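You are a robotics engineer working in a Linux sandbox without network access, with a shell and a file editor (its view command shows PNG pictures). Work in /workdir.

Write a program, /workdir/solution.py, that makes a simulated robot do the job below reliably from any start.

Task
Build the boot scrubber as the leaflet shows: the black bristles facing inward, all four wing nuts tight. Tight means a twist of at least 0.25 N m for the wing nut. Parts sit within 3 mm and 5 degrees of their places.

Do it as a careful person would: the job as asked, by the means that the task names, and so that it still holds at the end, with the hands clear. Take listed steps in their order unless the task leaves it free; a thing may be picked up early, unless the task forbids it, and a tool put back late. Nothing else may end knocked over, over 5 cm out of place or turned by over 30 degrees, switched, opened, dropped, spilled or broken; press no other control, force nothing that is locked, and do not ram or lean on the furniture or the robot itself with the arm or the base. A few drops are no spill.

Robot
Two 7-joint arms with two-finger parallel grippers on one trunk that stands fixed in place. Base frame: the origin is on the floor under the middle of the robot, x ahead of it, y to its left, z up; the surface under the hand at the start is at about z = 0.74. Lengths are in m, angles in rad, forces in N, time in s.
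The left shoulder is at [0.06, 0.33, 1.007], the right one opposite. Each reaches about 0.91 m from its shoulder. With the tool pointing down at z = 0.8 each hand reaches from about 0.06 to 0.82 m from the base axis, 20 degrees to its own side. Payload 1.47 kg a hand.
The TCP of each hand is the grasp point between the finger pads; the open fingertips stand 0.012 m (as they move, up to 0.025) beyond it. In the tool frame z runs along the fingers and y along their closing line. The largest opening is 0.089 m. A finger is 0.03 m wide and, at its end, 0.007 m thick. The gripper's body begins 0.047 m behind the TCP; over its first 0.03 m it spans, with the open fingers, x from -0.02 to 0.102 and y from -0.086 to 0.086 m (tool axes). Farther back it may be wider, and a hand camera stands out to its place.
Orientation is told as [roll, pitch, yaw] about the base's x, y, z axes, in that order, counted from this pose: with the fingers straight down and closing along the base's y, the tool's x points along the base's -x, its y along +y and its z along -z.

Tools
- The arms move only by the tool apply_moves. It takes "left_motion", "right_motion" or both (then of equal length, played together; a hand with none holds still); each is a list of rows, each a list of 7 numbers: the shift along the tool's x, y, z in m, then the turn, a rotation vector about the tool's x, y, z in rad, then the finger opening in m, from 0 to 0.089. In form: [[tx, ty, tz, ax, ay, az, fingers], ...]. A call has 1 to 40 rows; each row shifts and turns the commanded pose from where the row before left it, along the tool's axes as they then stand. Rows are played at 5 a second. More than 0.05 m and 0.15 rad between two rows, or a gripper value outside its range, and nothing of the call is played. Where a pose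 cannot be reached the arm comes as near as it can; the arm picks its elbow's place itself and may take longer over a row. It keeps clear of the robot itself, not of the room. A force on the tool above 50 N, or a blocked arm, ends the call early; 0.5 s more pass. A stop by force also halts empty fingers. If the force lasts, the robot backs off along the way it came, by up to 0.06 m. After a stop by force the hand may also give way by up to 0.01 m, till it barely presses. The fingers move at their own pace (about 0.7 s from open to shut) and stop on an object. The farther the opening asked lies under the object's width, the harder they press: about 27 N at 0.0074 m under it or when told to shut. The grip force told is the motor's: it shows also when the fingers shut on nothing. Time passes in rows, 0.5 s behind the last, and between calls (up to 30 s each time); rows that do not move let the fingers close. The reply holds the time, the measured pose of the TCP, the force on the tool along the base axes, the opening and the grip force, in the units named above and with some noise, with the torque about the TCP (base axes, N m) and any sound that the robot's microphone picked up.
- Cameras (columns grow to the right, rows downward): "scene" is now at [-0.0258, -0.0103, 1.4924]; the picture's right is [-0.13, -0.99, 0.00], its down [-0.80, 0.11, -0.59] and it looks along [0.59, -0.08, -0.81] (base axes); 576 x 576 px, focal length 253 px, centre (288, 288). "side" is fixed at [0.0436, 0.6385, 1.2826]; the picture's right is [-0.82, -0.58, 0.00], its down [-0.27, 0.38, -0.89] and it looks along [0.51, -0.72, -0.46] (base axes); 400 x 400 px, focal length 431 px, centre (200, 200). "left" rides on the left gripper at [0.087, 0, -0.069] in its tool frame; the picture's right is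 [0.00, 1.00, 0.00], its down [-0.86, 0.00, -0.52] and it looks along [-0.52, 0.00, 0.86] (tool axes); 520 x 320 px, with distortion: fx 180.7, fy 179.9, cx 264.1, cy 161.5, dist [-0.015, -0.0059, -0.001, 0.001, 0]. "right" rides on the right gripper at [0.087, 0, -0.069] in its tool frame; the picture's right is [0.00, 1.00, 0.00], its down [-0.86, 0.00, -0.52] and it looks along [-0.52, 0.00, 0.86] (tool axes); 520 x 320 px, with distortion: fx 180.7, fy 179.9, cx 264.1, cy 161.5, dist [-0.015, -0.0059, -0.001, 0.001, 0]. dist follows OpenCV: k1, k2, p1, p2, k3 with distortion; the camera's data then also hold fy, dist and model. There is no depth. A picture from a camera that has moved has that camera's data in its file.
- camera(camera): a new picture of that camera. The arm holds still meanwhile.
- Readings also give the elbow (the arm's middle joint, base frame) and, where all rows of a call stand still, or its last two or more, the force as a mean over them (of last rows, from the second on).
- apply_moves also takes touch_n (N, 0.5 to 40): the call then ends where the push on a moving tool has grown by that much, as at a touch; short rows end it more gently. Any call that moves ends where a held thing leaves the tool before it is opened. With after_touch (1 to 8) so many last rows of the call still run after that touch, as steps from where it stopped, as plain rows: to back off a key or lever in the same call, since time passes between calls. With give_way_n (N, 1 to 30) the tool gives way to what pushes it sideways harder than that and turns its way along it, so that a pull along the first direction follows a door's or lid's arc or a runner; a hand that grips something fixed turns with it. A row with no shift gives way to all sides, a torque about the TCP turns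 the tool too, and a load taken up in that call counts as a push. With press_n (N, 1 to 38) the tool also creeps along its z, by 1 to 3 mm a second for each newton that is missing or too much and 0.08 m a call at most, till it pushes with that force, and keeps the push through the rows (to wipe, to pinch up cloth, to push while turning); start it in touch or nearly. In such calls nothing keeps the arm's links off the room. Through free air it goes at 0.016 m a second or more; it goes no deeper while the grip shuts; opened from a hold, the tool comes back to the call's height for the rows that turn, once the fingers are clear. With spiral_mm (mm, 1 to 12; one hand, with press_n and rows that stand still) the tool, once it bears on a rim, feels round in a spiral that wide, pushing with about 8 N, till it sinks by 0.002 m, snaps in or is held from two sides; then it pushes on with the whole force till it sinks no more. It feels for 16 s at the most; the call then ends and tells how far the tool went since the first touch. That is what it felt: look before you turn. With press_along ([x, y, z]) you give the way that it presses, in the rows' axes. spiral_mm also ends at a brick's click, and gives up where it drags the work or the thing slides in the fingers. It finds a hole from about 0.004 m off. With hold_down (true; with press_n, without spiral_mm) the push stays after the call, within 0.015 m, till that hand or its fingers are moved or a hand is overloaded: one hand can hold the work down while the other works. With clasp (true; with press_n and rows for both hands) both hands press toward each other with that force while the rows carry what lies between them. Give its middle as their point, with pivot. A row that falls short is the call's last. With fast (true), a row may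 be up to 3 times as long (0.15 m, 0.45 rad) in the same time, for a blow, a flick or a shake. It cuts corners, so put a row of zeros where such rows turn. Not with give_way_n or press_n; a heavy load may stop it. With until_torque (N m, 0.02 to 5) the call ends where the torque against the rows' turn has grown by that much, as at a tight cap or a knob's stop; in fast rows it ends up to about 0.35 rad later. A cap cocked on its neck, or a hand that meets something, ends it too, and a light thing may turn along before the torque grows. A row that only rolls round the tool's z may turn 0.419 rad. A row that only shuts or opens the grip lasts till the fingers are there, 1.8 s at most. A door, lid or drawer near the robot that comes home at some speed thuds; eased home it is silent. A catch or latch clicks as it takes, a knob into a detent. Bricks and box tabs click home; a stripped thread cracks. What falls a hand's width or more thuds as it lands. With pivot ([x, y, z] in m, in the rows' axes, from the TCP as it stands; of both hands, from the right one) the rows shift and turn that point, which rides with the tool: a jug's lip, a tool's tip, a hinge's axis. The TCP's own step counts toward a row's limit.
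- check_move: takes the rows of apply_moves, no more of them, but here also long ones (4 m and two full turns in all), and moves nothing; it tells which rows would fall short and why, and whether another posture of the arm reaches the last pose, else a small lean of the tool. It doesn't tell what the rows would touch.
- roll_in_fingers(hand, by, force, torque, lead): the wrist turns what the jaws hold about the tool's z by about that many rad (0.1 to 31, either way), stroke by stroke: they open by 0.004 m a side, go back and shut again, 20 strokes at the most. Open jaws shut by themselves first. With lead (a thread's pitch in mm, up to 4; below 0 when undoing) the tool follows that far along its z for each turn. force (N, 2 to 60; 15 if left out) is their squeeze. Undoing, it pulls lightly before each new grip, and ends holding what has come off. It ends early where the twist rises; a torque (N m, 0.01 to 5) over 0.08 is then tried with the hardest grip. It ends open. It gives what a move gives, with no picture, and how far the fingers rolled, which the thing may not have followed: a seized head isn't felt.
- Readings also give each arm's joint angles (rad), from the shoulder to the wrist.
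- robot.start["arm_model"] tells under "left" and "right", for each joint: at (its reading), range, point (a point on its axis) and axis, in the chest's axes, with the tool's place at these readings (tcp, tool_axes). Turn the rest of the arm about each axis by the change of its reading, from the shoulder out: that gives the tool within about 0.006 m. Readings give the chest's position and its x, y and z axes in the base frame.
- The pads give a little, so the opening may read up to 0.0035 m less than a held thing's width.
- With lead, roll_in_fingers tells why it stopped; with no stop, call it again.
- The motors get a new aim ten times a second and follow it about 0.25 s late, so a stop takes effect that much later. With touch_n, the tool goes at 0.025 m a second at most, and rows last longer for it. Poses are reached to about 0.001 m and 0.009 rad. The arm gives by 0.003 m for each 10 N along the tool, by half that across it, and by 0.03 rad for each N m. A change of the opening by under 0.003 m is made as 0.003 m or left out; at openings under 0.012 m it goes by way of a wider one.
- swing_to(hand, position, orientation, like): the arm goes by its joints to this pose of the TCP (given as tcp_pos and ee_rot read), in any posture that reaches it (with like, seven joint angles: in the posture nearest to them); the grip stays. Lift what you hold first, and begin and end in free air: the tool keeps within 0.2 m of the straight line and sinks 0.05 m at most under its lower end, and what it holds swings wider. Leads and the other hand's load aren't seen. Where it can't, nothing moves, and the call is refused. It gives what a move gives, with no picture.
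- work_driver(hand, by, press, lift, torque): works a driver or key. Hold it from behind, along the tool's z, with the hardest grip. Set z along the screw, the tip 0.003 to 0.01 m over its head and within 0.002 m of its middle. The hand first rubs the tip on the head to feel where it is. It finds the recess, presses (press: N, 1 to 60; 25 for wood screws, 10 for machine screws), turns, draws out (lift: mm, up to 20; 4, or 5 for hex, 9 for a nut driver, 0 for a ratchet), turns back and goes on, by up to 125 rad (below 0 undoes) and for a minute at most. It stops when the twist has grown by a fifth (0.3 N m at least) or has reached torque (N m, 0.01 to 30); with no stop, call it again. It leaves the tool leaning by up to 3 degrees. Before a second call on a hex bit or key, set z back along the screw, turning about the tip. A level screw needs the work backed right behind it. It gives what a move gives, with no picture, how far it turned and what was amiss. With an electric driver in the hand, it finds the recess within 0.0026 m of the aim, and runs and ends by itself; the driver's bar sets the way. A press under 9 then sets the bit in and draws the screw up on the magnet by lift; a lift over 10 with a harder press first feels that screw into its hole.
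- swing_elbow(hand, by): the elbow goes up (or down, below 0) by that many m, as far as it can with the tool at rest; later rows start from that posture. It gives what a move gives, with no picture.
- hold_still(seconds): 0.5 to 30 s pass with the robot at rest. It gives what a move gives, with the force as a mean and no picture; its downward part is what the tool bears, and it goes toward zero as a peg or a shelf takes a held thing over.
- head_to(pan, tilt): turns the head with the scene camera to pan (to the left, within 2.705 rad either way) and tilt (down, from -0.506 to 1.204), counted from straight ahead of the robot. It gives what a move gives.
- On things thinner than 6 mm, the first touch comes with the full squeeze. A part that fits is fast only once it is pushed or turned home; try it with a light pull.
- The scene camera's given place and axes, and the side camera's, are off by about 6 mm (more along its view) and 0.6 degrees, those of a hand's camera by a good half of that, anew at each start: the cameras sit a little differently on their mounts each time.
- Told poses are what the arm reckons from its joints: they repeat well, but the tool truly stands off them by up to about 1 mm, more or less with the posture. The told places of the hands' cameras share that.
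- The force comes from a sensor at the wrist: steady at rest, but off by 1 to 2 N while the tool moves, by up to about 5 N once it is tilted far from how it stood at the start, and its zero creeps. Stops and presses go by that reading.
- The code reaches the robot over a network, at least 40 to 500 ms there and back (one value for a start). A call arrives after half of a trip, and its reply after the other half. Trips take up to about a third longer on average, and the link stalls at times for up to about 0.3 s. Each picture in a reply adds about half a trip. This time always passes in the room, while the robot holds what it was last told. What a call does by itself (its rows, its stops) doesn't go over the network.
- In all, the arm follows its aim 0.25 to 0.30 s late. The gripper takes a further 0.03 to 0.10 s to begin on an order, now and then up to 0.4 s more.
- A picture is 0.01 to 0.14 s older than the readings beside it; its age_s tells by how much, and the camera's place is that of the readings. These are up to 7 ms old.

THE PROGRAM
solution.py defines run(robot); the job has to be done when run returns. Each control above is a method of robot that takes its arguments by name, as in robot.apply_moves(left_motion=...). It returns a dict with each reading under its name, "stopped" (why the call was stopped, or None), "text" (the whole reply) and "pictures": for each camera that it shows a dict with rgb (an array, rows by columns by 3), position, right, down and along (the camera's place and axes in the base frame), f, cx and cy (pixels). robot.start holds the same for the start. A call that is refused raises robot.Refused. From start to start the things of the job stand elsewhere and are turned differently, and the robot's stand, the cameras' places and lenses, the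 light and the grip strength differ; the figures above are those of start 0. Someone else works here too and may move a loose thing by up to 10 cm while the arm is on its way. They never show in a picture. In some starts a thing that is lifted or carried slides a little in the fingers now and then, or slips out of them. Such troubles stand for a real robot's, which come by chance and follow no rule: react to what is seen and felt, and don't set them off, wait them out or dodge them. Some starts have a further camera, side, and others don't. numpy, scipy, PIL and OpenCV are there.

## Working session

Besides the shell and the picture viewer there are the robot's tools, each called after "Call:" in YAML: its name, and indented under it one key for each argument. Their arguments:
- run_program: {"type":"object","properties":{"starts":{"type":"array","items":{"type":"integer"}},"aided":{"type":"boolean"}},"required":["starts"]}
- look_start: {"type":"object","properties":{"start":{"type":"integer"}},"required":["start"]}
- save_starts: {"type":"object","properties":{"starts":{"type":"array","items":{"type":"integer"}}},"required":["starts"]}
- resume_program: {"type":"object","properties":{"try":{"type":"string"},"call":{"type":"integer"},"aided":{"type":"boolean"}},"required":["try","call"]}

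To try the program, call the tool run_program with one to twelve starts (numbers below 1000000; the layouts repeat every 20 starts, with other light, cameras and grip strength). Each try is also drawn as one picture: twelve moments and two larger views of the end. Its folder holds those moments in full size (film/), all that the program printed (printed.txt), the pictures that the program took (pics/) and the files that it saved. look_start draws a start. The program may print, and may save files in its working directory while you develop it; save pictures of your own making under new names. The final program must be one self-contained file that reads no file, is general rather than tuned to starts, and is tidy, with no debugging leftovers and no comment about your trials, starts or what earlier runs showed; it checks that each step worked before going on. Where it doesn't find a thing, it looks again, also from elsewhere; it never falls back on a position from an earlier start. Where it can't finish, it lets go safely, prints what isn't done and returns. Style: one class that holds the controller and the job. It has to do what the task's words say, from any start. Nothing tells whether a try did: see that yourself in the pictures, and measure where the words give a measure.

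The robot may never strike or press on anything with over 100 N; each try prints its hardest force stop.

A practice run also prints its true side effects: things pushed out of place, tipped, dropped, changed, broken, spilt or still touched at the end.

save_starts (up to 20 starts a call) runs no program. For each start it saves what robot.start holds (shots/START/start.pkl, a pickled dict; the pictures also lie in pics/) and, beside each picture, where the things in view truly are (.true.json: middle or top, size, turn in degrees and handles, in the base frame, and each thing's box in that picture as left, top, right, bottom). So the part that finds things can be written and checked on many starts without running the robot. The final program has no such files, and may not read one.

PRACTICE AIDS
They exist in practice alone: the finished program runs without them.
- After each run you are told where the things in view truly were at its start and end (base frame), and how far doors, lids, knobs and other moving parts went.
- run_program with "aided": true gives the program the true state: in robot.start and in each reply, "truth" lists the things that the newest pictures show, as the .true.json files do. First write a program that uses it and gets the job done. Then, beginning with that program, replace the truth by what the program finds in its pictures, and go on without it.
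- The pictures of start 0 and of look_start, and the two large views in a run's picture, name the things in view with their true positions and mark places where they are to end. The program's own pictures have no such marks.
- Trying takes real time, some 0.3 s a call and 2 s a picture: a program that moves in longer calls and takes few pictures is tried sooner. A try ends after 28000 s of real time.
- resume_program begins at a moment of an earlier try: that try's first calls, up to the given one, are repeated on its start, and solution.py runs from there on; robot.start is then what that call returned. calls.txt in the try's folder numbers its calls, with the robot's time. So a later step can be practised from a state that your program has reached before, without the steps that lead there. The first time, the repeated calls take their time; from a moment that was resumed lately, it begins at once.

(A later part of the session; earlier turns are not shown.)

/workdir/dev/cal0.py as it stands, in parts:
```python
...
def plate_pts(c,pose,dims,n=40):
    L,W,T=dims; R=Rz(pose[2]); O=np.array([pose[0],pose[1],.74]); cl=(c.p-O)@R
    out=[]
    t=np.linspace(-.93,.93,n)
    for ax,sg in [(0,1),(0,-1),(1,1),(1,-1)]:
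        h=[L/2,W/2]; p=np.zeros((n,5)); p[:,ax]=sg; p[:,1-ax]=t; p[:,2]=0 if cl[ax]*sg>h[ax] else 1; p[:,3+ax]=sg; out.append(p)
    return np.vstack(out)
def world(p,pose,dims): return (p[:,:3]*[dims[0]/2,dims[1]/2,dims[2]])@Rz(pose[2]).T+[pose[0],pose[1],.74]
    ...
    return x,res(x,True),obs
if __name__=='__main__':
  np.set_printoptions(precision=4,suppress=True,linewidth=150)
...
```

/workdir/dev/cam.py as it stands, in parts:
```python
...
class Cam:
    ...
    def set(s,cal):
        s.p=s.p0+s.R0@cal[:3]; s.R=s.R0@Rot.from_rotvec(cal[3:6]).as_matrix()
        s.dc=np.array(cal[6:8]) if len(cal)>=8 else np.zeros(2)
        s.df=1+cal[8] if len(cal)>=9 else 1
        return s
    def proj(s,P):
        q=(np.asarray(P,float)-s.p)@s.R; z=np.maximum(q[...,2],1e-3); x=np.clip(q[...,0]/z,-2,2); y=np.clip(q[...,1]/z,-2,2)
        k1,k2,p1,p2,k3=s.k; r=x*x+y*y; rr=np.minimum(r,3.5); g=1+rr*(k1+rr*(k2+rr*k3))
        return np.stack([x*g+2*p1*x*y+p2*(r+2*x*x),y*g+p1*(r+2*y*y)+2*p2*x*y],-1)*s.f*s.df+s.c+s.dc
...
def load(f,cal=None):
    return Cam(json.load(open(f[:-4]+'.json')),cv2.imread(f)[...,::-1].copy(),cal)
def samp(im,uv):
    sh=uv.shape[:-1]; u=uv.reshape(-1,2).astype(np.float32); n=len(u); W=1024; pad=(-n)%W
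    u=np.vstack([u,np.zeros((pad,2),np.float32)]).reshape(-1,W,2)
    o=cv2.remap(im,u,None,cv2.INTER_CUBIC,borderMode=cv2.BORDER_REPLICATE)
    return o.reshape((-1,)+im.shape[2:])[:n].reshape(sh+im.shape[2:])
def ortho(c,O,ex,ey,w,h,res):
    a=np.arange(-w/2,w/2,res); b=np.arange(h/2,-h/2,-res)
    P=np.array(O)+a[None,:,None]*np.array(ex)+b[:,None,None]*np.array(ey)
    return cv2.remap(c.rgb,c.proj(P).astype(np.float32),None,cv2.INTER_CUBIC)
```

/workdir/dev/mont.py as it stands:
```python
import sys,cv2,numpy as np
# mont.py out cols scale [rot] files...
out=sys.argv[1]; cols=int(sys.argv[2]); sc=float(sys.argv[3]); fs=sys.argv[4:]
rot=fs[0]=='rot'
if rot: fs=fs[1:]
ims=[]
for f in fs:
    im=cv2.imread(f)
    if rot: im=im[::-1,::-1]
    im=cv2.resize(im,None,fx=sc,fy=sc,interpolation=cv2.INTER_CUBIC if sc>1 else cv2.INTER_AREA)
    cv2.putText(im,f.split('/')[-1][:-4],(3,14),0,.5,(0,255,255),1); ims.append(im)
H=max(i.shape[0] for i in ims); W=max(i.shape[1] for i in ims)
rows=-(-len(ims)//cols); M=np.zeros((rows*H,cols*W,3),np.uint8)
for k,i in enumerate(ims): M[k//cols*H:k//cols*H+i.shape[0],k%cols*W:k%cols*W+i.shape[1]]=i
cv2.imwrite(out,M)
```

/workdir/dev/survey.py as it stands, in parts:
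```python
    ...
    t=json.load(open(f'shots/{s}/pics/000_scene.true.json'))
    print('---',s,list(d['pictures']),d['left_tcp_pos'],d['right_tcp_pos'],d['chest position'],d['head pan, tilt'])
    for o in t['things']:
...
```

```bash
cd /workdir; cat > dev/xlib.py <<'E'
import numpy as np, pickle, os, sys, time
from scipy.spatial.transform import Rotation as Rot
np.set_printoptions(precision=4,suppress=True,linewidth=160)
R0=np.diag([-1.,1,-1])
def Rz(a): return Rot.from_rotvec([0,0,a]).as_matrix()
def rpy(r,p,y): return Rot.from_euler('xyz',[r,p,y]).as_matrix()@R0
class X:
    def __init__(s,robot):
        s.r=robot; s.last=robot.start; s.shots=[]
        s.w={h:.089 if s.last[h+'_width']>.085 else s.last[h+'_width'] for h in('left','right')}
        s.cmd={h:s.pose(h) for h in s.w}
    def pose(s,h):
        return np.array(s.last[h+'_tcp_pos']),rpy(*s.last[h+'_ee_rot'])
    def sync(s,h): s.cmd[h]=s.pose(h)
    def rep(s,h,tag=''):
        p1,R1=s.pose(h); p,R=s.cmd[h]; L=s.last
        print(f'{tag} t={L["t"]}',h[0],p1,'err',np.round((p1-p)*1e3,1),np.round(Rot.from_matrix(R1@R.T).as_rotvec()*1e3),'F',L[h+'_force'],'T',L[h+'_wrist_torque'],'w',L[h+'_width'],L[h+'_grip_force'],'q7',L[h+'_joint angles'][6],L['stopped'] or '',{k:v for k,v in L.items() if 'sound' in k})
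    def go(s,h,p,R=None,w=None,n=None,pad=0,**k):
        p0,Ra=s.cmd[h]; p=np.array(p,float); R=Ra if R is None else R
        if w is not None: s.w[h]=w
        rv=Rot.from_matrix(Ra.T@R).as_rotvec()
        n=n or int(max(1,np.ceil(np.linalg.norm(p-p0)/.04),np.ceil(np.linalg.norm(rv)/.14)))
        rows=[];Rc=Ra
        for i in range(n):
            rows.append([*(Rc.T@(p-p0)/n),*(rv/n),s.w[h]]); Rc=Rc@Rot.from_rotvec(rv/n).as_matrix()
        rows+=[[0]*6+[s.w[h]]]*pad
        s.last=s.r.apply_moves(**{h+'_motion':[[float(x) for x in r] for r in rows]},**k)
        s.cmd[h]=(p,R); s.rep(h,'go')
        p1,R1=s.pose(h)
        if s.last['stopped'] or np.linalg.norm(p1-p)>.004 or Rot.from_matrix(R1@R.T).magnitude()>.03: s.sync(h)
        return s.last
    def call(s,name,h,**k):
        s.last=getattr(s.r,name)(**k); s.rep(h,name); return s.last
    def pic(s,c,tag=''):
        r=s.r.camera(camera=c); s.shots.append((tag,c,r,s.last)); return r
    def truth(s,c,names):
        r=s.pic(c)
        for o in r.get('truth',[]):
            if any(n in o['name'] for n in names): print('   truth',o)
E
cat > solution.py <<'E'
import sys; sys.path.insert(0,'/workdir/dev')
from xlib import *
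def run(robot):
    x=X(robot); t0=time.time()
    x.go('left',[.35,.4,1.05],rpy(0,0,0))
    x.call('hold_still','left',seconds=1)
    h='right'; F=np.array([.481,-.053,0])
    x.go(h,F+[0,0,1.0],rpy(0,0,0)); x.pic(h)
    for y in (0,-.8,-1.57,-2.36,-3.14,-3.93,-4.71):
        x.go(h,F+[0,0,.93],rpy(0,0,y)); x.pic(h)
        x.call('hold_still',h,seconds=.5)
        x.go(h,F+[0,0,.87],pad=2); x.pic(h)
    x.go(h,F+[0,0,.9],rpy(0,0,-3.14));x.go(h,F+[0,0,.9],rpy(0,0,-1.57)); x.go(h,F+[0,0,.9],rpy(0,0,0))
    x.go(h,F+[0,0,.79]); x.pic(h)
    x.go(h,F+[0,0,.9])
    x.go(h,F+[0,0,.9],rpy(0,.4,0)); x.pic(h)
    x.go(h,F+[0,0,.9],rpy(0,-.5,0)); x.pic(h)
    x.go(h,F+[0,0,.9],rpy(.4,0,0)); x.pic(h)
    x.go(h,F+[0,0,.9],rpy(0,0,0))
    # nut close-ups
    N=np.array([.343,-.233,0])
    x.go(h,N+[0,0,.9])
    x.go(h,N+[0,0,.8],rpy(0,0,.17)); x.go(h,N+[.005,0,.765],w=.07); x.pic(h)
    x.go(h,N+[.04,0,.785]); x.pic(h)
    x.go(h,N+[.075,0,.785]); x.pic(h)
    x.go(h,N+[.02,0,.80]);
    x.go(h,N+[.02,0,.785],rpy(0,.25,.17)); x.pic(h)
    x.go(h,N+[.0,0,.9],rpy(0,0,0))
    x.go(h,N+[.0,0,.9],rpy(0,0,-1.4)); x.go(h,N+[0,0,.765]); x.pic(h)
    x.go(h,N+[0,-.03,.785]); x.pic(h)
    x.go(h,N+[0,0,.95]); x.go(h,[.35,-.4,1.05],rpy(0,0,0))
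    for w in (.089,.06,.04,.02,0):
        x.go(h,[.35,-.4,1.05],w=w); x.pic(h)
    print(x.last['text'],time.time()-t0)
    x.pic('scene'); x.pic('side')
    pickle.dump(x.shots,open('shots.pkl','wb'))
E
```

```text
(no output)
```

Call:
run_program:
  starts: [0]
  aided: true

```text
start 0: the program ran to its end; ended at 102 s after 83 calls; force stops 0; side effects: none; picture: runs/004_start0/film.png
truly, at the start (base frame, m): scrubber frame middle [0.481, -0.053, 0.794], turned -1.0 degrees; sole brush middle [0.565, 0.186, 0.761], turned -85.0 degrees; side brush middle [0.574, 0.291, 0.76], turned -78.0 degrees; sole brush middle [0.552, -0.247, 0.761], turned 98.0 degrees; side brush middle [0.693, -0.387, 0.76], turned -120.0 degrees; mud bar middle [0.392, 0.214, 0.766], turned -101.0 degrees; wing nut middle [0.663, -0.006, 0.751], turned -67.0 degrees; wing nut middle [0.347, -0.342, 0.751], turned 59.0 degrees; wing nut middle [0.343, -0.233, 0.751], turned -80.0 degrees; wing nut middle [0.408, -0.5, 0.751], turned 67.0 degrees; slotted rest middle [0.392, 0.214, 0.748], turned -101.0 degrees; peg board middle [0.399, -0.305, 0.748], turned -90.0 degrees; scrubber leaflet middle [0.837, 0.055, 0.873], turned -79.0 degrees
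truly, at the end (base frame, m): scrubber frame middle [0.481, -0.053, 0.794], turned -1.0 degrees; sole brush middle [0.565, 0.186, 0.761], turned -85.0 degrees; side brush middle [0.574, 0.291, 0.76], turned -78.0 degrees; sole brush middle [0.552, -0.247, 0.761], turned 98.0 degrees; side brush middle [0.693, -0.387, 0.76], turned -120.0 degrees; mud bar middle [0.392, 0.214, 0.766], turned -101.0 degrees; wing nut middle [0.663, -0.006, 0.751], turned -67.0 degrees; wing nut middle [0.347, -0.342, 0.751], turned 59.0 degrees; wing nut middle [0.343, -0.233, 0.751], turned -80.0 degrees; wing nut middle [0.408, -0.5, 0.751], turned 67.0 degrees; peg board middle [0.399, -0.307, 0.748], turned -90.0 degrees; slotted rest middle [0.392, 0.214, 0.748], turned -101.0 degrees
0. -2.  4.] F [0.3, -0.3, -0.1] T [0.04, 0.03, -0.02] w 0.07 0.1 q7 -2.552  {}
go t=82.4 r [ 0.3437 -0.2332  0.9   ] err [ 0.7 -0.2  0. ] [-2. -2.  5.] F [-0.1, 0.0, 0.0] T [0.0, -0.01, 0.0] w 0.07 0.1 q7 -2.264  {}
go t=85.2 r [ 0.3437 -0.2329  0.9001] err [0.7 0.1 0.1] [0. 0. 0.] F [-0.2, -0.1, -0.1] T [0.01, -0.04, 0.01] w 0.07 0.1 q7 -1.059  {}
go t=86.8 r [ 0.3443 -0.2324  0.7659] err [1.3 0.6 0.9] [ 0. -2.  4.] F [-0.2, 0.6, 3.9] T [0.0, -0.12, 0.01] w 0.0703 1.0 q7 -1.22  {}
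go t=88.1 r [ 0.3435 -0.2631  0.784 ] err [ 0.5 -0.1 -1. ] [ 2. -2.  4.] F [-0.2, 0.1, 0.0] T [-0.03, -0.02, -0.01] w 0.07 0.0 q7 -1.176  {}
go t=90.3 r [ 0.3431 -0.2325  0.9493] err [ 0.1  0.5 -0.7] [ 0. -2.  4.] F [-0.1, 0.2, -0.1] T [-0.03, -0.02, 0.0] w 0.07 0.1 q7 -1.063  {}
go t=93.2 r [ 0.3509 -0.4     1.0497] err [ 0.9  0.  -0.3] [-3. -4.  3.] F [-0.1, 0.4, -0.1] T [-0.06, -0.01, -0.01] w 0.07 0.1 q7 -2.576  {}
go t=94.4 r [ 0.3507 -0.3999  1.0496] err [ 0.7  0.1 -0.4] [-3. -4.  2.] F [-0.1, 0.2, 0.1] T [-0.04, -0.02, 0.0] w 0.0889 0.2 q7 -2.574  {}
go t=96.0 r [ 0.3507 -0.3999  1.0496] err [ 0.7  0.1 -0.4] [-3. -4.  2.] F [-0.1, 0.3, -0.1] T [-0.05, -0.01, 0.0] w 0.0598 0.0 q7 -2.574  {}
go t=97.5 r [ 0.3507 -0.3999  1.0496] err [ 0.7  0.1 -0.4] [-3. -4.  2.] F [-0.2, 0.3, -0.1] T [-0.06, -0.01, 0.0] w 0.0399 0.0 q7 -2.574  {}
go t=99.1 r [ 0.3507 -0.3999  1.0496] err [ 0.7  0.1 -0.4] [-3. -4.  2.] F [-0.2, 0.2, 0.0] T [-0.04, -0.02, 0.0] w 0.0199 0.1 q7 -2.574  {}
go t=100.8 r [ 0.3507 -0.3999  1.0496] err [ 0.7  0.1 -0.4] [-3. -4.  2.] F [-0.1, 0.2, 0.0] T [-0.03, -0.02, 0.0] w 0.0 22.0 q7 -2.574  {}
t: 100.8
left_tcp_pos: [0.35, 0.4002, 1.0501]
left_ee_rot: [0.0, 0.0, 0.0]
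left_force: [0.1, -0.3, 0.1]
left_mean force: [0.01, -0.22, -0.04]
left_wrist_torque: [0.04, 0.01, 0.01]
left_width: 0.0889
left_grip_force: 0.0
left_joint angles: [0.518, -0.754, -0.525, 2.339, -0.353, 1.491, -2.993]
left_elbow: [-0.0731, 0.4362, 1.252]
right_tcp_pos: [0.3507, -0.3999, 1.0496]
right_ee_rot: [-0.003, -0.004, 0.002]
right_force: [-0.1, 0.2, 0.0]
right_mean force: [-0.13, 0.2, 0.02]
right_wrist_torque: [-0.03, -0.02, 0.0]
right_width: 0.0
right_grip_force: 22.0
right_joint angles: [-2.005, 1.134, 2.374, 2.286, -0.705, 1.785, -2.574]
right_elbow: [-0.012, -0.5721, 1.165]
right joints allow a turn about the tool's z of: [6.283, -1.222]
chest position: [0.0001, 0.0, 1.0071]
chest axes: [[1.0, 0.0, 0.0], [0.0, 1.0, 0.0], [0.0, 0.0, 1.0]]
head pan, tilt: [-0.133, 0.937] 62.50500416755676
```

```bash
cd /workdir; cut -c1-150 runs/004_start0/printed.txt | head -48; P=runs/004_start0/pics; ls $P | grep png | tr '\n' ' '
```

```text
go t=2.7 l [0.3498 0.4006 1.0502] err [-0.2  0.6  0.2] [-2.  0.  0.] F [0.2, 0.1, 0.0] T [-0.02, 0.02, 0.01] w 0.0889 0.2 q7 -2.995  {}
hold_still t=4.4 l [0.3501 0.4002 1.0504] err [0.1 0.2 0.4] [0. 0. 0.] F [0.1, 0.1, 0.1] T [-0.02, 0.02, 0.0] w 0.0889 0.1 q7 -2.993  {}
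go t=6.3 r [ 0.4813 -0.0536  0.9996] err [ 0.3 -0.6 -0.4] [-2.  2. -2.] F [0.4, -0.4, 0.0] T [0.05, 0.06, 0.0] w 0.0889 0.0 q7 -2.609  {}
go t=7.8 r [ 0.4812 -0.053   0.9308] err [0.2 0.  0.8] [ 0.  0. -2.] F [0.1, 0.4, 0.2] T [-0.06, 0.01, 0.0] w 0.0889 0.1 q7 -2.635  {}
hold_still t=9.4 r [ 0.4809 -0.0537  0.9304] err [-0.1 -0.7  0.4] [0. 0. 0.] F [0.0, 0.2, -0.3] T [-0.04, 0.01, 0.0] w 0.0889 0.0 q7 -2.635  {}
go t=11.0 r [ 0.4806 -0.0533  0.8698] err [-0.4 -0.3 -0.2] [0. 0. 0.] F [-0.1, 0.0, -0.2] T [0.0, -0.01, 0.0] w 0.0889 0.0 q7 -2.693  {}
go t=13.3 r [ 0.4807 -0.0537  0.9301] err [-0.3 -0.7  0.1] [ 1. -4.  1.] F [-0.5, 0.0, -0.2] T [-0.01, -0.06, 0.0] w 0.0889 0.0 q7 -1.854  {}
hold_still t=14.9 r [ 0.4809 -0.0537  0.9302] err [-0.1 -0.7  0.2] [ 1. -4.  4.] F [0.1, -0.1, -0.2] T [0.01, 0.02, 0.0] w 0.0889 0.1 q7 -1.857  {}
go t=16.5 r [ 0.4809 -0.0533  0.8698] err [-0.1 -0.3 -0.2] [0. 0. 4.] F [0.1, -0.2, -0.1] T [0.02, 0.03, 0.01] w 0.0889 0.1 q7 -1.927  {}
go t=18.9 r [ 0.481  -0.0531  0.9301] err [ 0.  -0.1  0.1] [ 3. -5. -1.] F [-0.1, -0.1, -0.1] T [0.01, 0.0, 0.0] w 0.0889 0.0 q7 -1.103  {}
hold_still t=20.4 r [ 0.481  -0.0531  0.9301] err [ 0.  -0.1  0.1] [ 2. -4.  1.] F [0.1, -0.3, -0.3] T [0.04, 0.02, 0.0] w 0.0889 0.1 q7 -1.105  {}
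go t=22.0 r [ 0.4812 -0.0531  0.8702] err [ 0.2 -0.1  0.2] [ 0. -2. -1.] F [0.0, 0.1, 0.0] T [-0.01, 0.01, 0.01] w 0.0889 0.0 q7 -1.183  {}
go t=24.4 r [ 0.4817 -0.0539  0.9301] err [ 0.7 -0.9  0.1] [ 1. -1. -1.] F [0.5, -0.5, 0.2] T [0.06, 0.07, 0.0] w 0.0889 0.2 q7 -0.347  {}
hold_still t=26.0 r [ 0.4815 -0.0535  0.9299] err [ 0.5 -0.5 -0.1] [ 2. -1.  2.] F [0.0, 0.0, -0.2] T [0.0, 0.01, 0.01] w 0.0889 0.1 q7 -0.351  {}
go t=27.6 r [ 0.4809 -0.0536  0.8699] err [-0.1 -0.6 -0.1] [ 1. -1.  2.] F [0.0, 0.0, 0.1] T [-0.01, 0.0, 0.01] w 0.0889 0.0 q7 -0.435  {}
go t=29.9 r [ 0.4806 -0.0528  0.93  ] err [-0.4  0.2  0. ] [2. 0. 1.] F [-0.2, 0.6, -0.1] T [-0.07, -0.03, 0.01] w 0.0889 0.0 q7 0.372  {}
hold_still t=31.5 r [ 0.4806 -0.0529  0.9297] err [-0.4  0.1 -0.3] [2. 0. 2.] F [-0.3, -0.1, -0.1] T [0.02, -0.04, 0.0] w 0.0889 0.0 q7 0.37  {}
go t=33.1 r [ 0.481 -0.054  0.87 ] err [ 0. -1.  0.] [2. 0. 2.] F [0.2, 0.0, -0.1] T [0.0, 0.04, 0.0] w 0.0889 0.0 q7 0.293  {}
go t=35.4 r [ 0.4811 -0.0536  0.9302] err [ 0.1 -0.6  0.2] [ 1. -3.  1.] F [-0.1, 0.0, 0.1] T [-0.01, -0.01, 0.01] w 0.0889 0.0 q7 1.072  {}
hold_still t=37.0 r [ 0.4811 -0.0535  0.9302] err [ 0.1 -0.5  0.2] [ 1. -3.  3.] F [0.0, -0.1, -0.2] T [0.01, -0.01, 0.0] w 0.0889 0.1 q7 1.07  {}
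go t=38.6 r [ 0.4813 -0.0537  0.8698] err [ 0.3 -0.7 -0.2] [ 1. -3.  3.] F [0.1, 0.0, 0.0] T [-0.01, 0.02, 0.01] w 0.0889 0.0 q7 1.0  {}
go t=40.9 r [ 0.4818 -0.0535  0.9304] err [ 0.8 -0.5  0.4] [ 0. -4. -1.] F [0.0, 0.1, -0.1] T [-0.03, 0.01, 0.0] w 0.0889 0.0 q7 1.751  {}
hold_still t=42.5 r [ 0.4816 -0.0531  0.93  ] err [ 0.6 -0.1  0. ] [ 0. -2.  3.] F [0.0, 0.1, 0.0] T [-0.01, 0.0, 0.0] w 0.0889 0.1 q7 1.749  {}
go t=44.1 r [ 0.4808 -0.0534  0.8696] err [-0.2 -0.4 -0.4] [-2. -2.  1.] F [0.0, 0.1, 0.0] T [-0.02, 0.0, 0.0] w 0.0889 0.1 q7 1.695  {}
go t=47.8 r [ 0.4812 -0.0531  0.9001] err [ 0.2 -0.1  0.1] [ 0. -2.  4.] F [-0.2, 0.0, 0.3] T [0.0, -0.03, 0.0] w 0.0889 0.0 q7 0.339  {}
go t=51.0 r [ 0.4807 -0.0532  0.9003] err [-0.3 -0.2  0.3] [ 1. -3.  2.] F [0.0, 0.0, 0.0] T [0.01, 0.0, 0.0] w 0.0889 0.1 q7 -1.134  {}
go t=54.2 r [ 0.4808 -0.0528  0.8996] err [-0.2  0.2 -0.4] [2. 0. 5.] F [-0.5, -0.2, -0.2] T [0.02, -0.07, 0.01] w 0.0889 0.1 q7 -2.66  {}
go t=55.6 r [ 0.4814 -0.0538  0.79  ] err [ 0.4 -0.8  0. ] [2. 0. 2.] F [0.1, 0.1, 0.0] T [-0.01, 0.0, 0.0] w 0.0889 0.1 q7 -2.782  {}
go t=58.2 r [ 0.4814 -0.052   0.9002] err [0.4 1.  0.2] [2. 0. 2.] F [0.0, -0.1, 0.0] T [0.0, 0.01, 0.0] w 0.0889 0.0 q7 -2.669  {}
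go t=60.4 r [ 0.4817 -0.053   0.9002] err [0.7 0.  0.2] [2. 1. 2.] F [-0.4, 0.5, -0.3] T [-0.06, -0.04, 0.03] w 0.0889 0.0 q7 -2.854  {}
go t=63.0 r [ 0.4809 -0.0533  0.8998] err [-0.1 -0.3 -0.2] [ 0. -1.  4.] F [0.5, -0.2, 0.1] T [0.01, 0.05, 0.01] w 0.0889 0.0 q7 -1.915  {}
go t=66.9 r [ 0.4807 -0.053   0.9   ] err [-0.3  0.   0. ] [ 0. -2.  2.] F [-0.3, 0.1, 0.1] T [-0.01, -0.05, -0.02] w 0.0889 0.1 q7 -2.426  {}
go t=68.8 r [ 0.4809 -0.0534  0.9004] err [-0.1 -0.4  0.4] [2. 0. 2.] F [-0.3, 0.2, 0.1] T [-0.03, -0.04, 0.0] w 0.0889 0.1 q7 -2.224  {}
go t=70.8 r [ 0.3436 -0.234   0.8993] err [ 0.6 -1.  -0.7] [ 4. -2.  3.] F [0.3, -0.2, -0.1] T [0.01, 0.05, 0.01] w 0.0889 0.2 q7 -2.246  {}
go t=72.4 r [ 0.3432 -0.2338  0.7996] err [ 0.2 -0.8 -0.4] [0. 0. 5.] F [0.0, 0.1, -0.1] T [-0.03, 0.02, 0.0] w 0.0889 0.1 q7 -2.358  {}
go t=74.0 r [ 0.3483 -0.2338  0.7644] err [ 0.3 -0.8 -0.6] [ 0. -2.  5.] F [-0.2, 0.0, -0.1] T [0.0, -0.03, 0.0] w 0.07 0.1 q7 -2.346  {}
go t=75.6 r [ 0.3833 -0.234   0.7853] err [ 0.3 -1.   0.3] [ 2. -2.  5.] F [-0.1, -0.1, 0.0] T [0.0, -0.02, 0.0] w 0.07 0.0 q7 -2.412  {}
go t=76.9 r [ 0.4192 -0.2337  0.7843] err [ 1.2 -0.7 -0.7] [2. 0. 5.] F [-0.1, 0.0, -0.4] T [-0.01, -0.02, 0.0] w 0.07 0.1 q7 -2.459  {}
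go t=78.6 r [ 0.3633 -0.2341  0.8002] err [ 0.3 -1.1  0.2] [ 1. -3.  5.] F [0.0, 0.1, -0.2] T [-0.01, 0.0, -0.01] w 0.07 0.1 q7 -2.407  {}
go t=79.8 r [ 0.3633 -0.2335  0.7851] err [ 0.3 -0.5  0.1] [ 0. -2.  4.] F [0.3, -0.3, -0.1] T [0.04, 0.03, -0.02] w 0.07 0.1 q7 -2.552  {}
go t=82.4 r [ 0.3437 -0.2332  0.9   ] err [ 0.7 -0.2  0. ] [-2. -2.  5.] F [-0.1, 0.0, 0.0] T [0.0, -0.01, 0.0] w 0.07 0.1 q7 -2.264  {}
go t=85.2 r [ 0.3437 -0.2329  0.9001] err [0.7 0.1 0.1] [0. 0. 0.] F [-0.2, -0.1, -0.1] T [0.01, -0.04, 0.01] w 0.07 0.1 q7 -1.059  {}
go t=86.8 r [ 0.3443 -0.2324  0.7659] err [1.3 0.6 0.9] [ 0. -2.  4.] F [-0.2, 0.6, 3.9] T [0.0, -0.12, 0.01] w 0.0703 1.0 q7 -1.22  {}
go t=88.1 r [ 0.3435 -0.2631  0.784 ] err [ 0.5 -0.1 -1. ] [ 2. -2.  4.] F [-0.2, 0.1, 0.0] T [-0.03, -0.02, -0.01] w 0.07 0.0 q7 -1.176  {}
go t=90.3 r [ 0.3431 -0.2325  0.9493] err [ 0.1  0.5 -0.7] [ 0. -2.  4.] F [-0.1, 0.2, -0.1] T [-0.03, -0.02, 0.0] w 0.07 0.1 q7 -1.063  {}
go t=93.2 r [ 0.3509 -0.4     1.0497] err [ 0.9  0.  -0.3] [-3. -4.  3.] F [-0.1, 0.4, -0.1] T [-0.06, -0.01, -0.01] w 0.07 0.1 q7 -2.576  {}
go t=94.4 r [ 0.3507 -0.3999  1.0496] err [ 0.7  0.1 -0.4] [-3. -4.  2.] F [-0.1, 0.2, 0.1] T [-0.04, -0.02, 0.0] w 0.0889 0.2 q7 -2.574  {}
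go t=96.0 r [ 0.3507 -0.3999  1.0496] err [ 0.7  0.1 -0.4] [-3. -4.  2.] F [-0.1, 0.3, -0.1] T [-0.05, -0.01, 0.0] w 0.0598 0.0 q7 -2.574  {}
000_left.png 000_right.png 000_scene.png 000_side.png 005_right.png 007_right.png 010_right.png 013_right.png 016_right.png 019_right.png 022_right.png 025_right.png 028_right.png 031_right.png 034_right.png 037_right.png 040_right.png 043_right.png 046_right.png 053_right.png 057_right.png 059_right.png 062_right.png 068_right.png 070_right.png 072_right.png 076_right.png 081_right.png 083_right.png 088_right.png 091_right.png 093_right.png 095_right.png 097_right.png 098_scene.png 099_side.png 
```

```bash
cd /workdir/dev; cat > cal1.py <<'E'
from cam import *
from cal0 import plate_pts,world
P='../runs/004_start0/pics/'
def fit(cams,x,rng,intr=True):
    obs=[]
    for c in cams:
        c.set(x[:9]); p=plate_pts(c,x[9:12],x[12:15]); X=world(p,x[9:12],x[12:15]); uv=c.proj(X)
        N=np.c_[p[:,3:5],p[:,0]*0]@Rz(x[11]).T; T=np.cross([0,0,1],N)
        t=c.proj(X+T*1e-3)-uv; t/=np.linalg.norm(t,axis=1)[:,None]+1e-9; n=np.c_[t[:,1],-t[:,0]]; n*=np.sign(((c.proj(X+N*1e-3)-uv)*n).sum(1))[:,None]
        s=np.arange(-rng-1,rng+1.01,.25); g=c.rgb.astype(np.float32)[...,0]
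        pr=np.mean([samp(g,uv[:,None]+n[:,None]*s[None,:,None]+t[:,None]*k) for k in(-1,0,1)],0)
        d=ndi.gaussian_filter1d(pr,2.5,axis=1,order=1)*4; i=d[:,4:-4].argmax(1)+4; k=np.arange(len(i))
        a,b,e=d[k,i-1],d[k,i],d[k,i+1]; off=s[i]+.25*.5*(a-e)/np.minimum(a-2*b+e,-1e-6)
        ok=(b>15)&(uv[:,0]>5)&(uv[:,0]<515)&(uv[:,1]>5)&(uv[:,1]<315)&(i>4)&(i<len(s)-5)&~((uv[:,1]>190)&(abs(abs(uv[:,0]-260)-115)<55))&(((X-c.p)@c.R[:,2])>.03)
        obs.append((c,p[ok],uv[ok]+n[ok]*off[ok,None],n[ok]))
    def res(x,sep=False):
        r=[((c.set(x[:9]).proj(world(p,x[9:12],x[12:15]))-u)*n).sum(1)+x[15]*(p[:,2]==0)+x[16]*(p[:,2]==1) for c,p,u,n in obs]
        if sep: return r
        return np.concatenate(r+[(x[12:14]-[.27,.225])*1e5,[(x[14]-.008)*1e3],x[6:9]*(0.01 if intr else 1e4)])
    x=least_squares(res,x,loss='cauchy',f_scale=.4,x_scale='jac').x
    return x,res(x,True),obs
np.set_printoptions(precision=4,suppress=True,linewidth=170)
cams=[load(P+f'{i:03d}_right.png') for i in [0,5,7,10,13,16,19,22,25,28,31,34,37,40,43,46,53,57,59,62]]
for intr in(True,False):
    x=np.array([0,0.001,0.01,0,0,0,0,0,0,.481,-.053,np.radians(-1),.27,.225,.008,0,0])
    for rng in(8,5,3,2,2): x,r,obs=fit(cams,x,rng,intr)
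    print(x,[(len(a),round(float(np.median(abs(a))),2)) for a in r if len(a)])
np.save('cal1.npy',x)
ims=[]
for c in cams[1:16:2]+cams[16:20]:
    c.set(x[:9]); ims.append(ortho(c,[x[9],x[10],.74+x[14]],Rz(x[11])[:,0],Rz(x[11])[:,1],.3,.26,.0008))
cv2.imwrite('../view/a.png',np.vstack([np.hstack(ims[i:i+4]) for i in(0,4,8)])[...,::-1])
E
python3 cal1.py; cd ..; P=runs/004_start0/pics; python3 dev/mont.py view/b.png 3 1.2 rot $P/0{68,70,72,76,81,83,88,93,97}_right.png
```

```text
[ 0.0026 -0.0011  0.009   0.0028 -0.0069  0.0132 -0.8525 -0.9863 -0.0026  0.4808 -0.0533 -0.0228  0.27    0.225   0.0093  0.0687  0.3234] [(152, 0.11), (148, 0.13), (101, 0.14), (80, 0.14), (123, 0.23), (109, 0.15), (144, 0.2), (116, 0.22), (124, 0.15), (105, 0.25), (109, 0.2), (82, 0.14), (123, 0.13), (107, 0.11), (149, 0.13), (122, 0.2), (52, 0.51), (103, 0.18), (81, 0.18), (85, 0.22)]
[ 0.0025 -0.0006  0.0083 -0.0003 -0.0032  0.0134 -0.     -0.      0.      0.4808 -0.0533 -0.0222  0.27    0.225   0.0096  0.2257  0.1369] [(151, 0.11), (150, 0.12), (101, 0.12), (80, 0.11), (122, 0.22), (109, 0.16), (144, 0.21), (115, 0.22), (124, 0.19), (105, 0.2), (111, 0.18), (82, 0.19), (125, 0.17), (107, 0.12), (149, 0.14), (121, 0.27), (51, 1.13), (103, 0.24), (81, 0.21), (85, 0.3)]
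```

View /workdir/view/b.png

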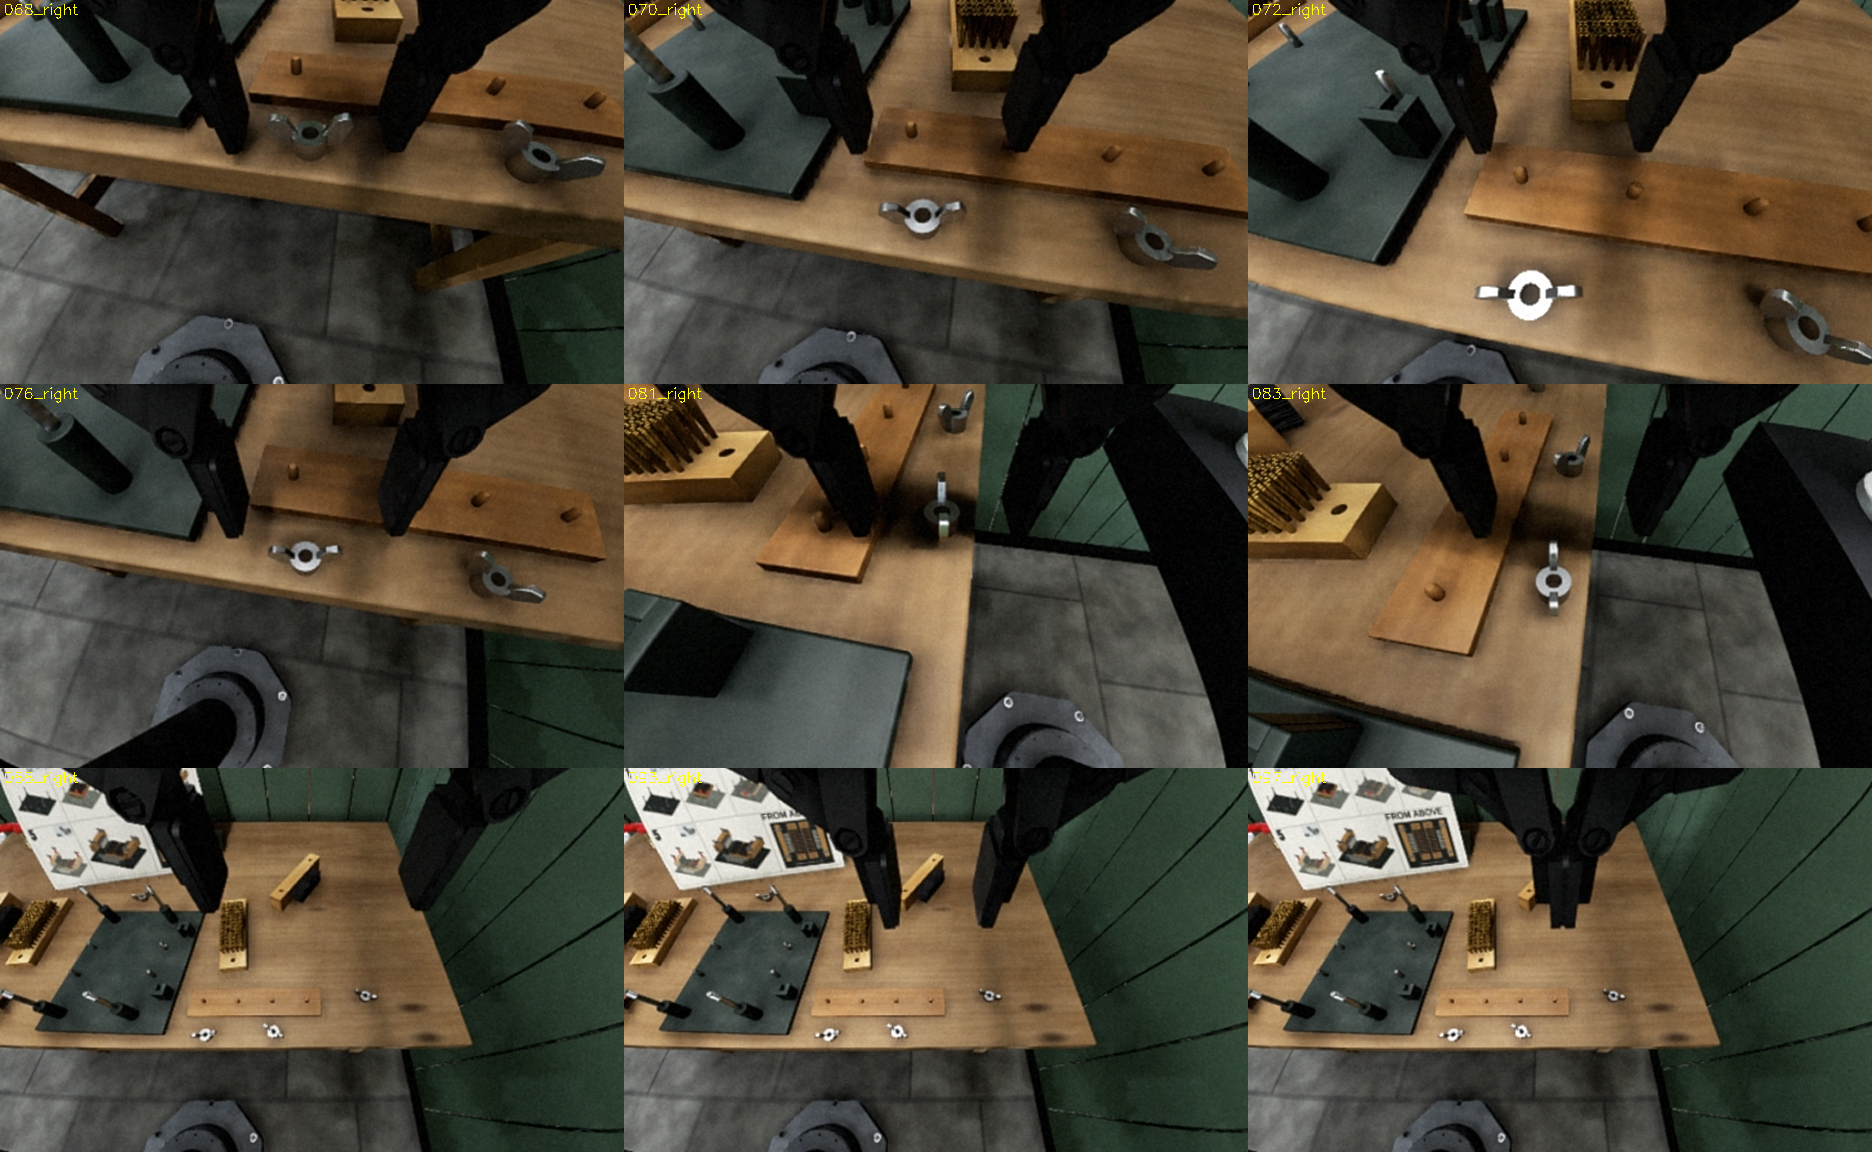

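```bash
cd /workdir/dev; cat > ov1.py <<'E'
from cam import *
P='../runs/004_start0/pics/'
x=np.load('cal1.npy'); x[:9]=[0.0026,-0.0011,0.009,0.0028,-0.0069,0.0132,-0.8525,-0.9863,-0.0026]
F=np.array([.4808,-.0533,.74]); R=Rz(-.0225)
def grid(im,w,h,res,O=(0,0),step=.005):
    im=im.copy()
    for k in np.arange(np.ceil((O[0]-w/2)/step),np.floor((O[0]+w/2)/step)+1):
        u=int(round((k*step-O[0]+w/2)/res)); cv2.line(im,(u,0),(u,im.shape[0] if k%2==0 else 8),(0,255,0),1) if False else None
        im[::6,min(u,im.shape[1]-1)]=(0,255,0)
        if k%2==0: cv2.putText(im,f'{k*step*1e3:.0f}',(u-8,10),0,.35,(255,255,0),1)
    for k in np.arange(np.ceil((O[1]-h/2)/step),np.floor((O[1]+h/2)/step)+1):
        v=int(round((O[1]+h/2-k*step)/res)); im[min(v,im.shape[0]-1),::6]=(0,255,0)
        if k%2==0: cv2.putText(im,f'{k*step*1e3:.0f}',(0,v+4),0,.35,(255,255,0),1)
    return im
def gam(im): return (255*(im/255.)**.6).astype(np.uint8)
if __name__=='__main__':
    cams=[load(P+f'{i:03d}_right.png',x[:9]) for i in [7,10,13,16,19,22,25,28,31,34,37,40,43,46]]
    out=[]
    for z in (.008,.026,.048,.108):
        st=np.array([ortho(c,F+[0,0,z],R[:,0],R[:,1],.3,.25,.0004) for c in cams]).astype(float)
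        m=np.percentile(st,70 if z>.01 else 50,axis=0).astype(np.uint8)
        out.append(grid(gam(m),.3,.25,.0004,step=.01))
    cv2.imwrite('../view/a.png',np.vstack([np.hstack(out[:2]),np.hstack(out[2:])])[...,::-1])
E
python3 ov1.py
```

```text
(no output)
```

View /workdir/view/a.png

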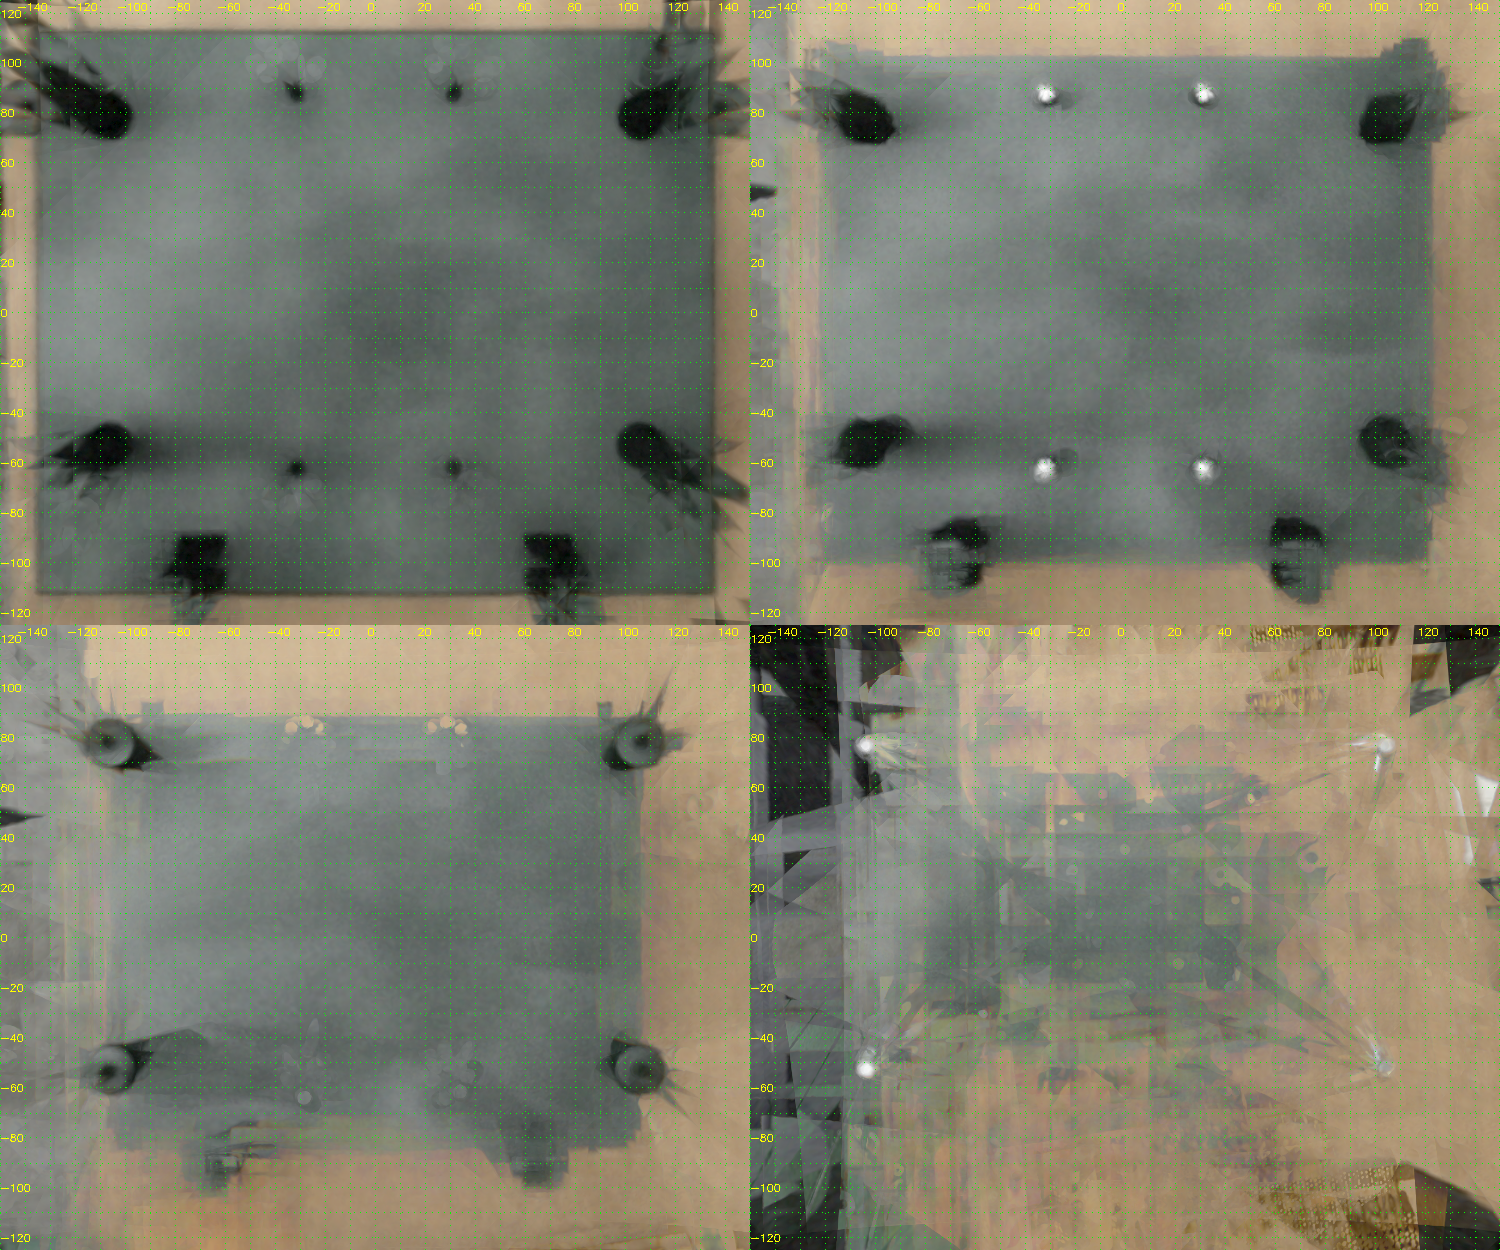

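```bash
cd /workdir/dev; cat > ov2.py <<'E'
from ov1 import *
xl=np.load('cal0_left.npy')
import cal1 as c1
P3='../runs/003_start0/pics/'
cl=[load(P3+f'{i:03d}_left.png') for i in [0,23,25,28,30,33,36,38,41]]
for c in cl: c.c-=.5
y=np.array([0,0.001,-0.005,0,0,0,0,0,0,.481,-.053,np.radians(-1),.27,.225,.008,0,0])
for rng in(8,5,3,2,2): y,r,obs=c1.fit(cl,y,rng,False)
print(y); y[6:8]=-.5; np.save('cal1l.npy',y)
L=lambda i:load(P3+f'{i:03d}_left.png',y[:9]); Rr=lambda i:load(P+f'{i:03d}_right.png',x[:9]); R3=lambda i:load(P3+f'{i:03d}_right.png',x[:9])
out=[]
def top(c,o,z,w=.036,FF=F,RR=R): out.append(grid(gam(ortho(c,FF+RR@[o[0],o[1],z],RR[:,0],RR[:,1],w,w,w/360))[:360,:360],w,w,w/360,o,step=.0025))
def side(c,o,z,w=.036,FF=F,RR=R,ex=None):
    O=FF+RR@[o[0],o[1],z]; d=O-c.p; e=np.cross(d,[0,0,1]); e/=np.linalg.norm(e)
    if ex is not None: e=RR@ex
    out.append(grid(gam(ortho(c,O,e,[0,0,1],w,w,w/360))[:360,:360],w,w,w/360,(0,z),step=.0025 if w<.05 else .005))
FL=np.array([y[9],y[10],.74]); RL=Rz(y[11])
for z in(.030,.034): top(L(36),(.07,-.0995),z,FF=FL,RR=RL); top(Rr(46),(-.07,-.0995),z)
top(L(36),(-.07,-.0995),.032,FF=FL,RR=RL)
top(Rr(46),(.07,-.0995),.032)
top(Rr(46),(.031,-.0625),.026)
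top(Rr(46),(.104,-.0525),.108)
side(Rr(53),(.031,.0875),.02); side(Rr(53),(.031,-.0625),.02);side(Rr(10),(.104,.0775),.085,.072); side(Rr(68),(-.104,-.0525),.035,.072)
cv2.imwrite('../view/a.png',np.vstack([np.hstack(out[i:i+4]) for i in range(0,len(out),4)])[...,::-1])
E
sed -i 's/^np.set_printoptions(precision=4,suppress=True,linewidth=170)/np.set_printoptions(precision=4,suppress=True,linewidth=170)\nif __name__!="__main__": raise_=None/' cal1.py; python3 - <<'E'
s=open('/workdir/dev/cal1.py').read()
i=s.index('cams=[load')
open('/workdir/dev/cal1.py','w').write(s[:i])
E
python3 ov2.py
```

```text
[ 0.0013  0.0013 -0.0047 -0.0027 -0.0068 -0.0043 -0.      0.     -0.      0.4812 -0.0532 -0.021   0.27    0.225   0.0109  0.1681  0.226 ]
```

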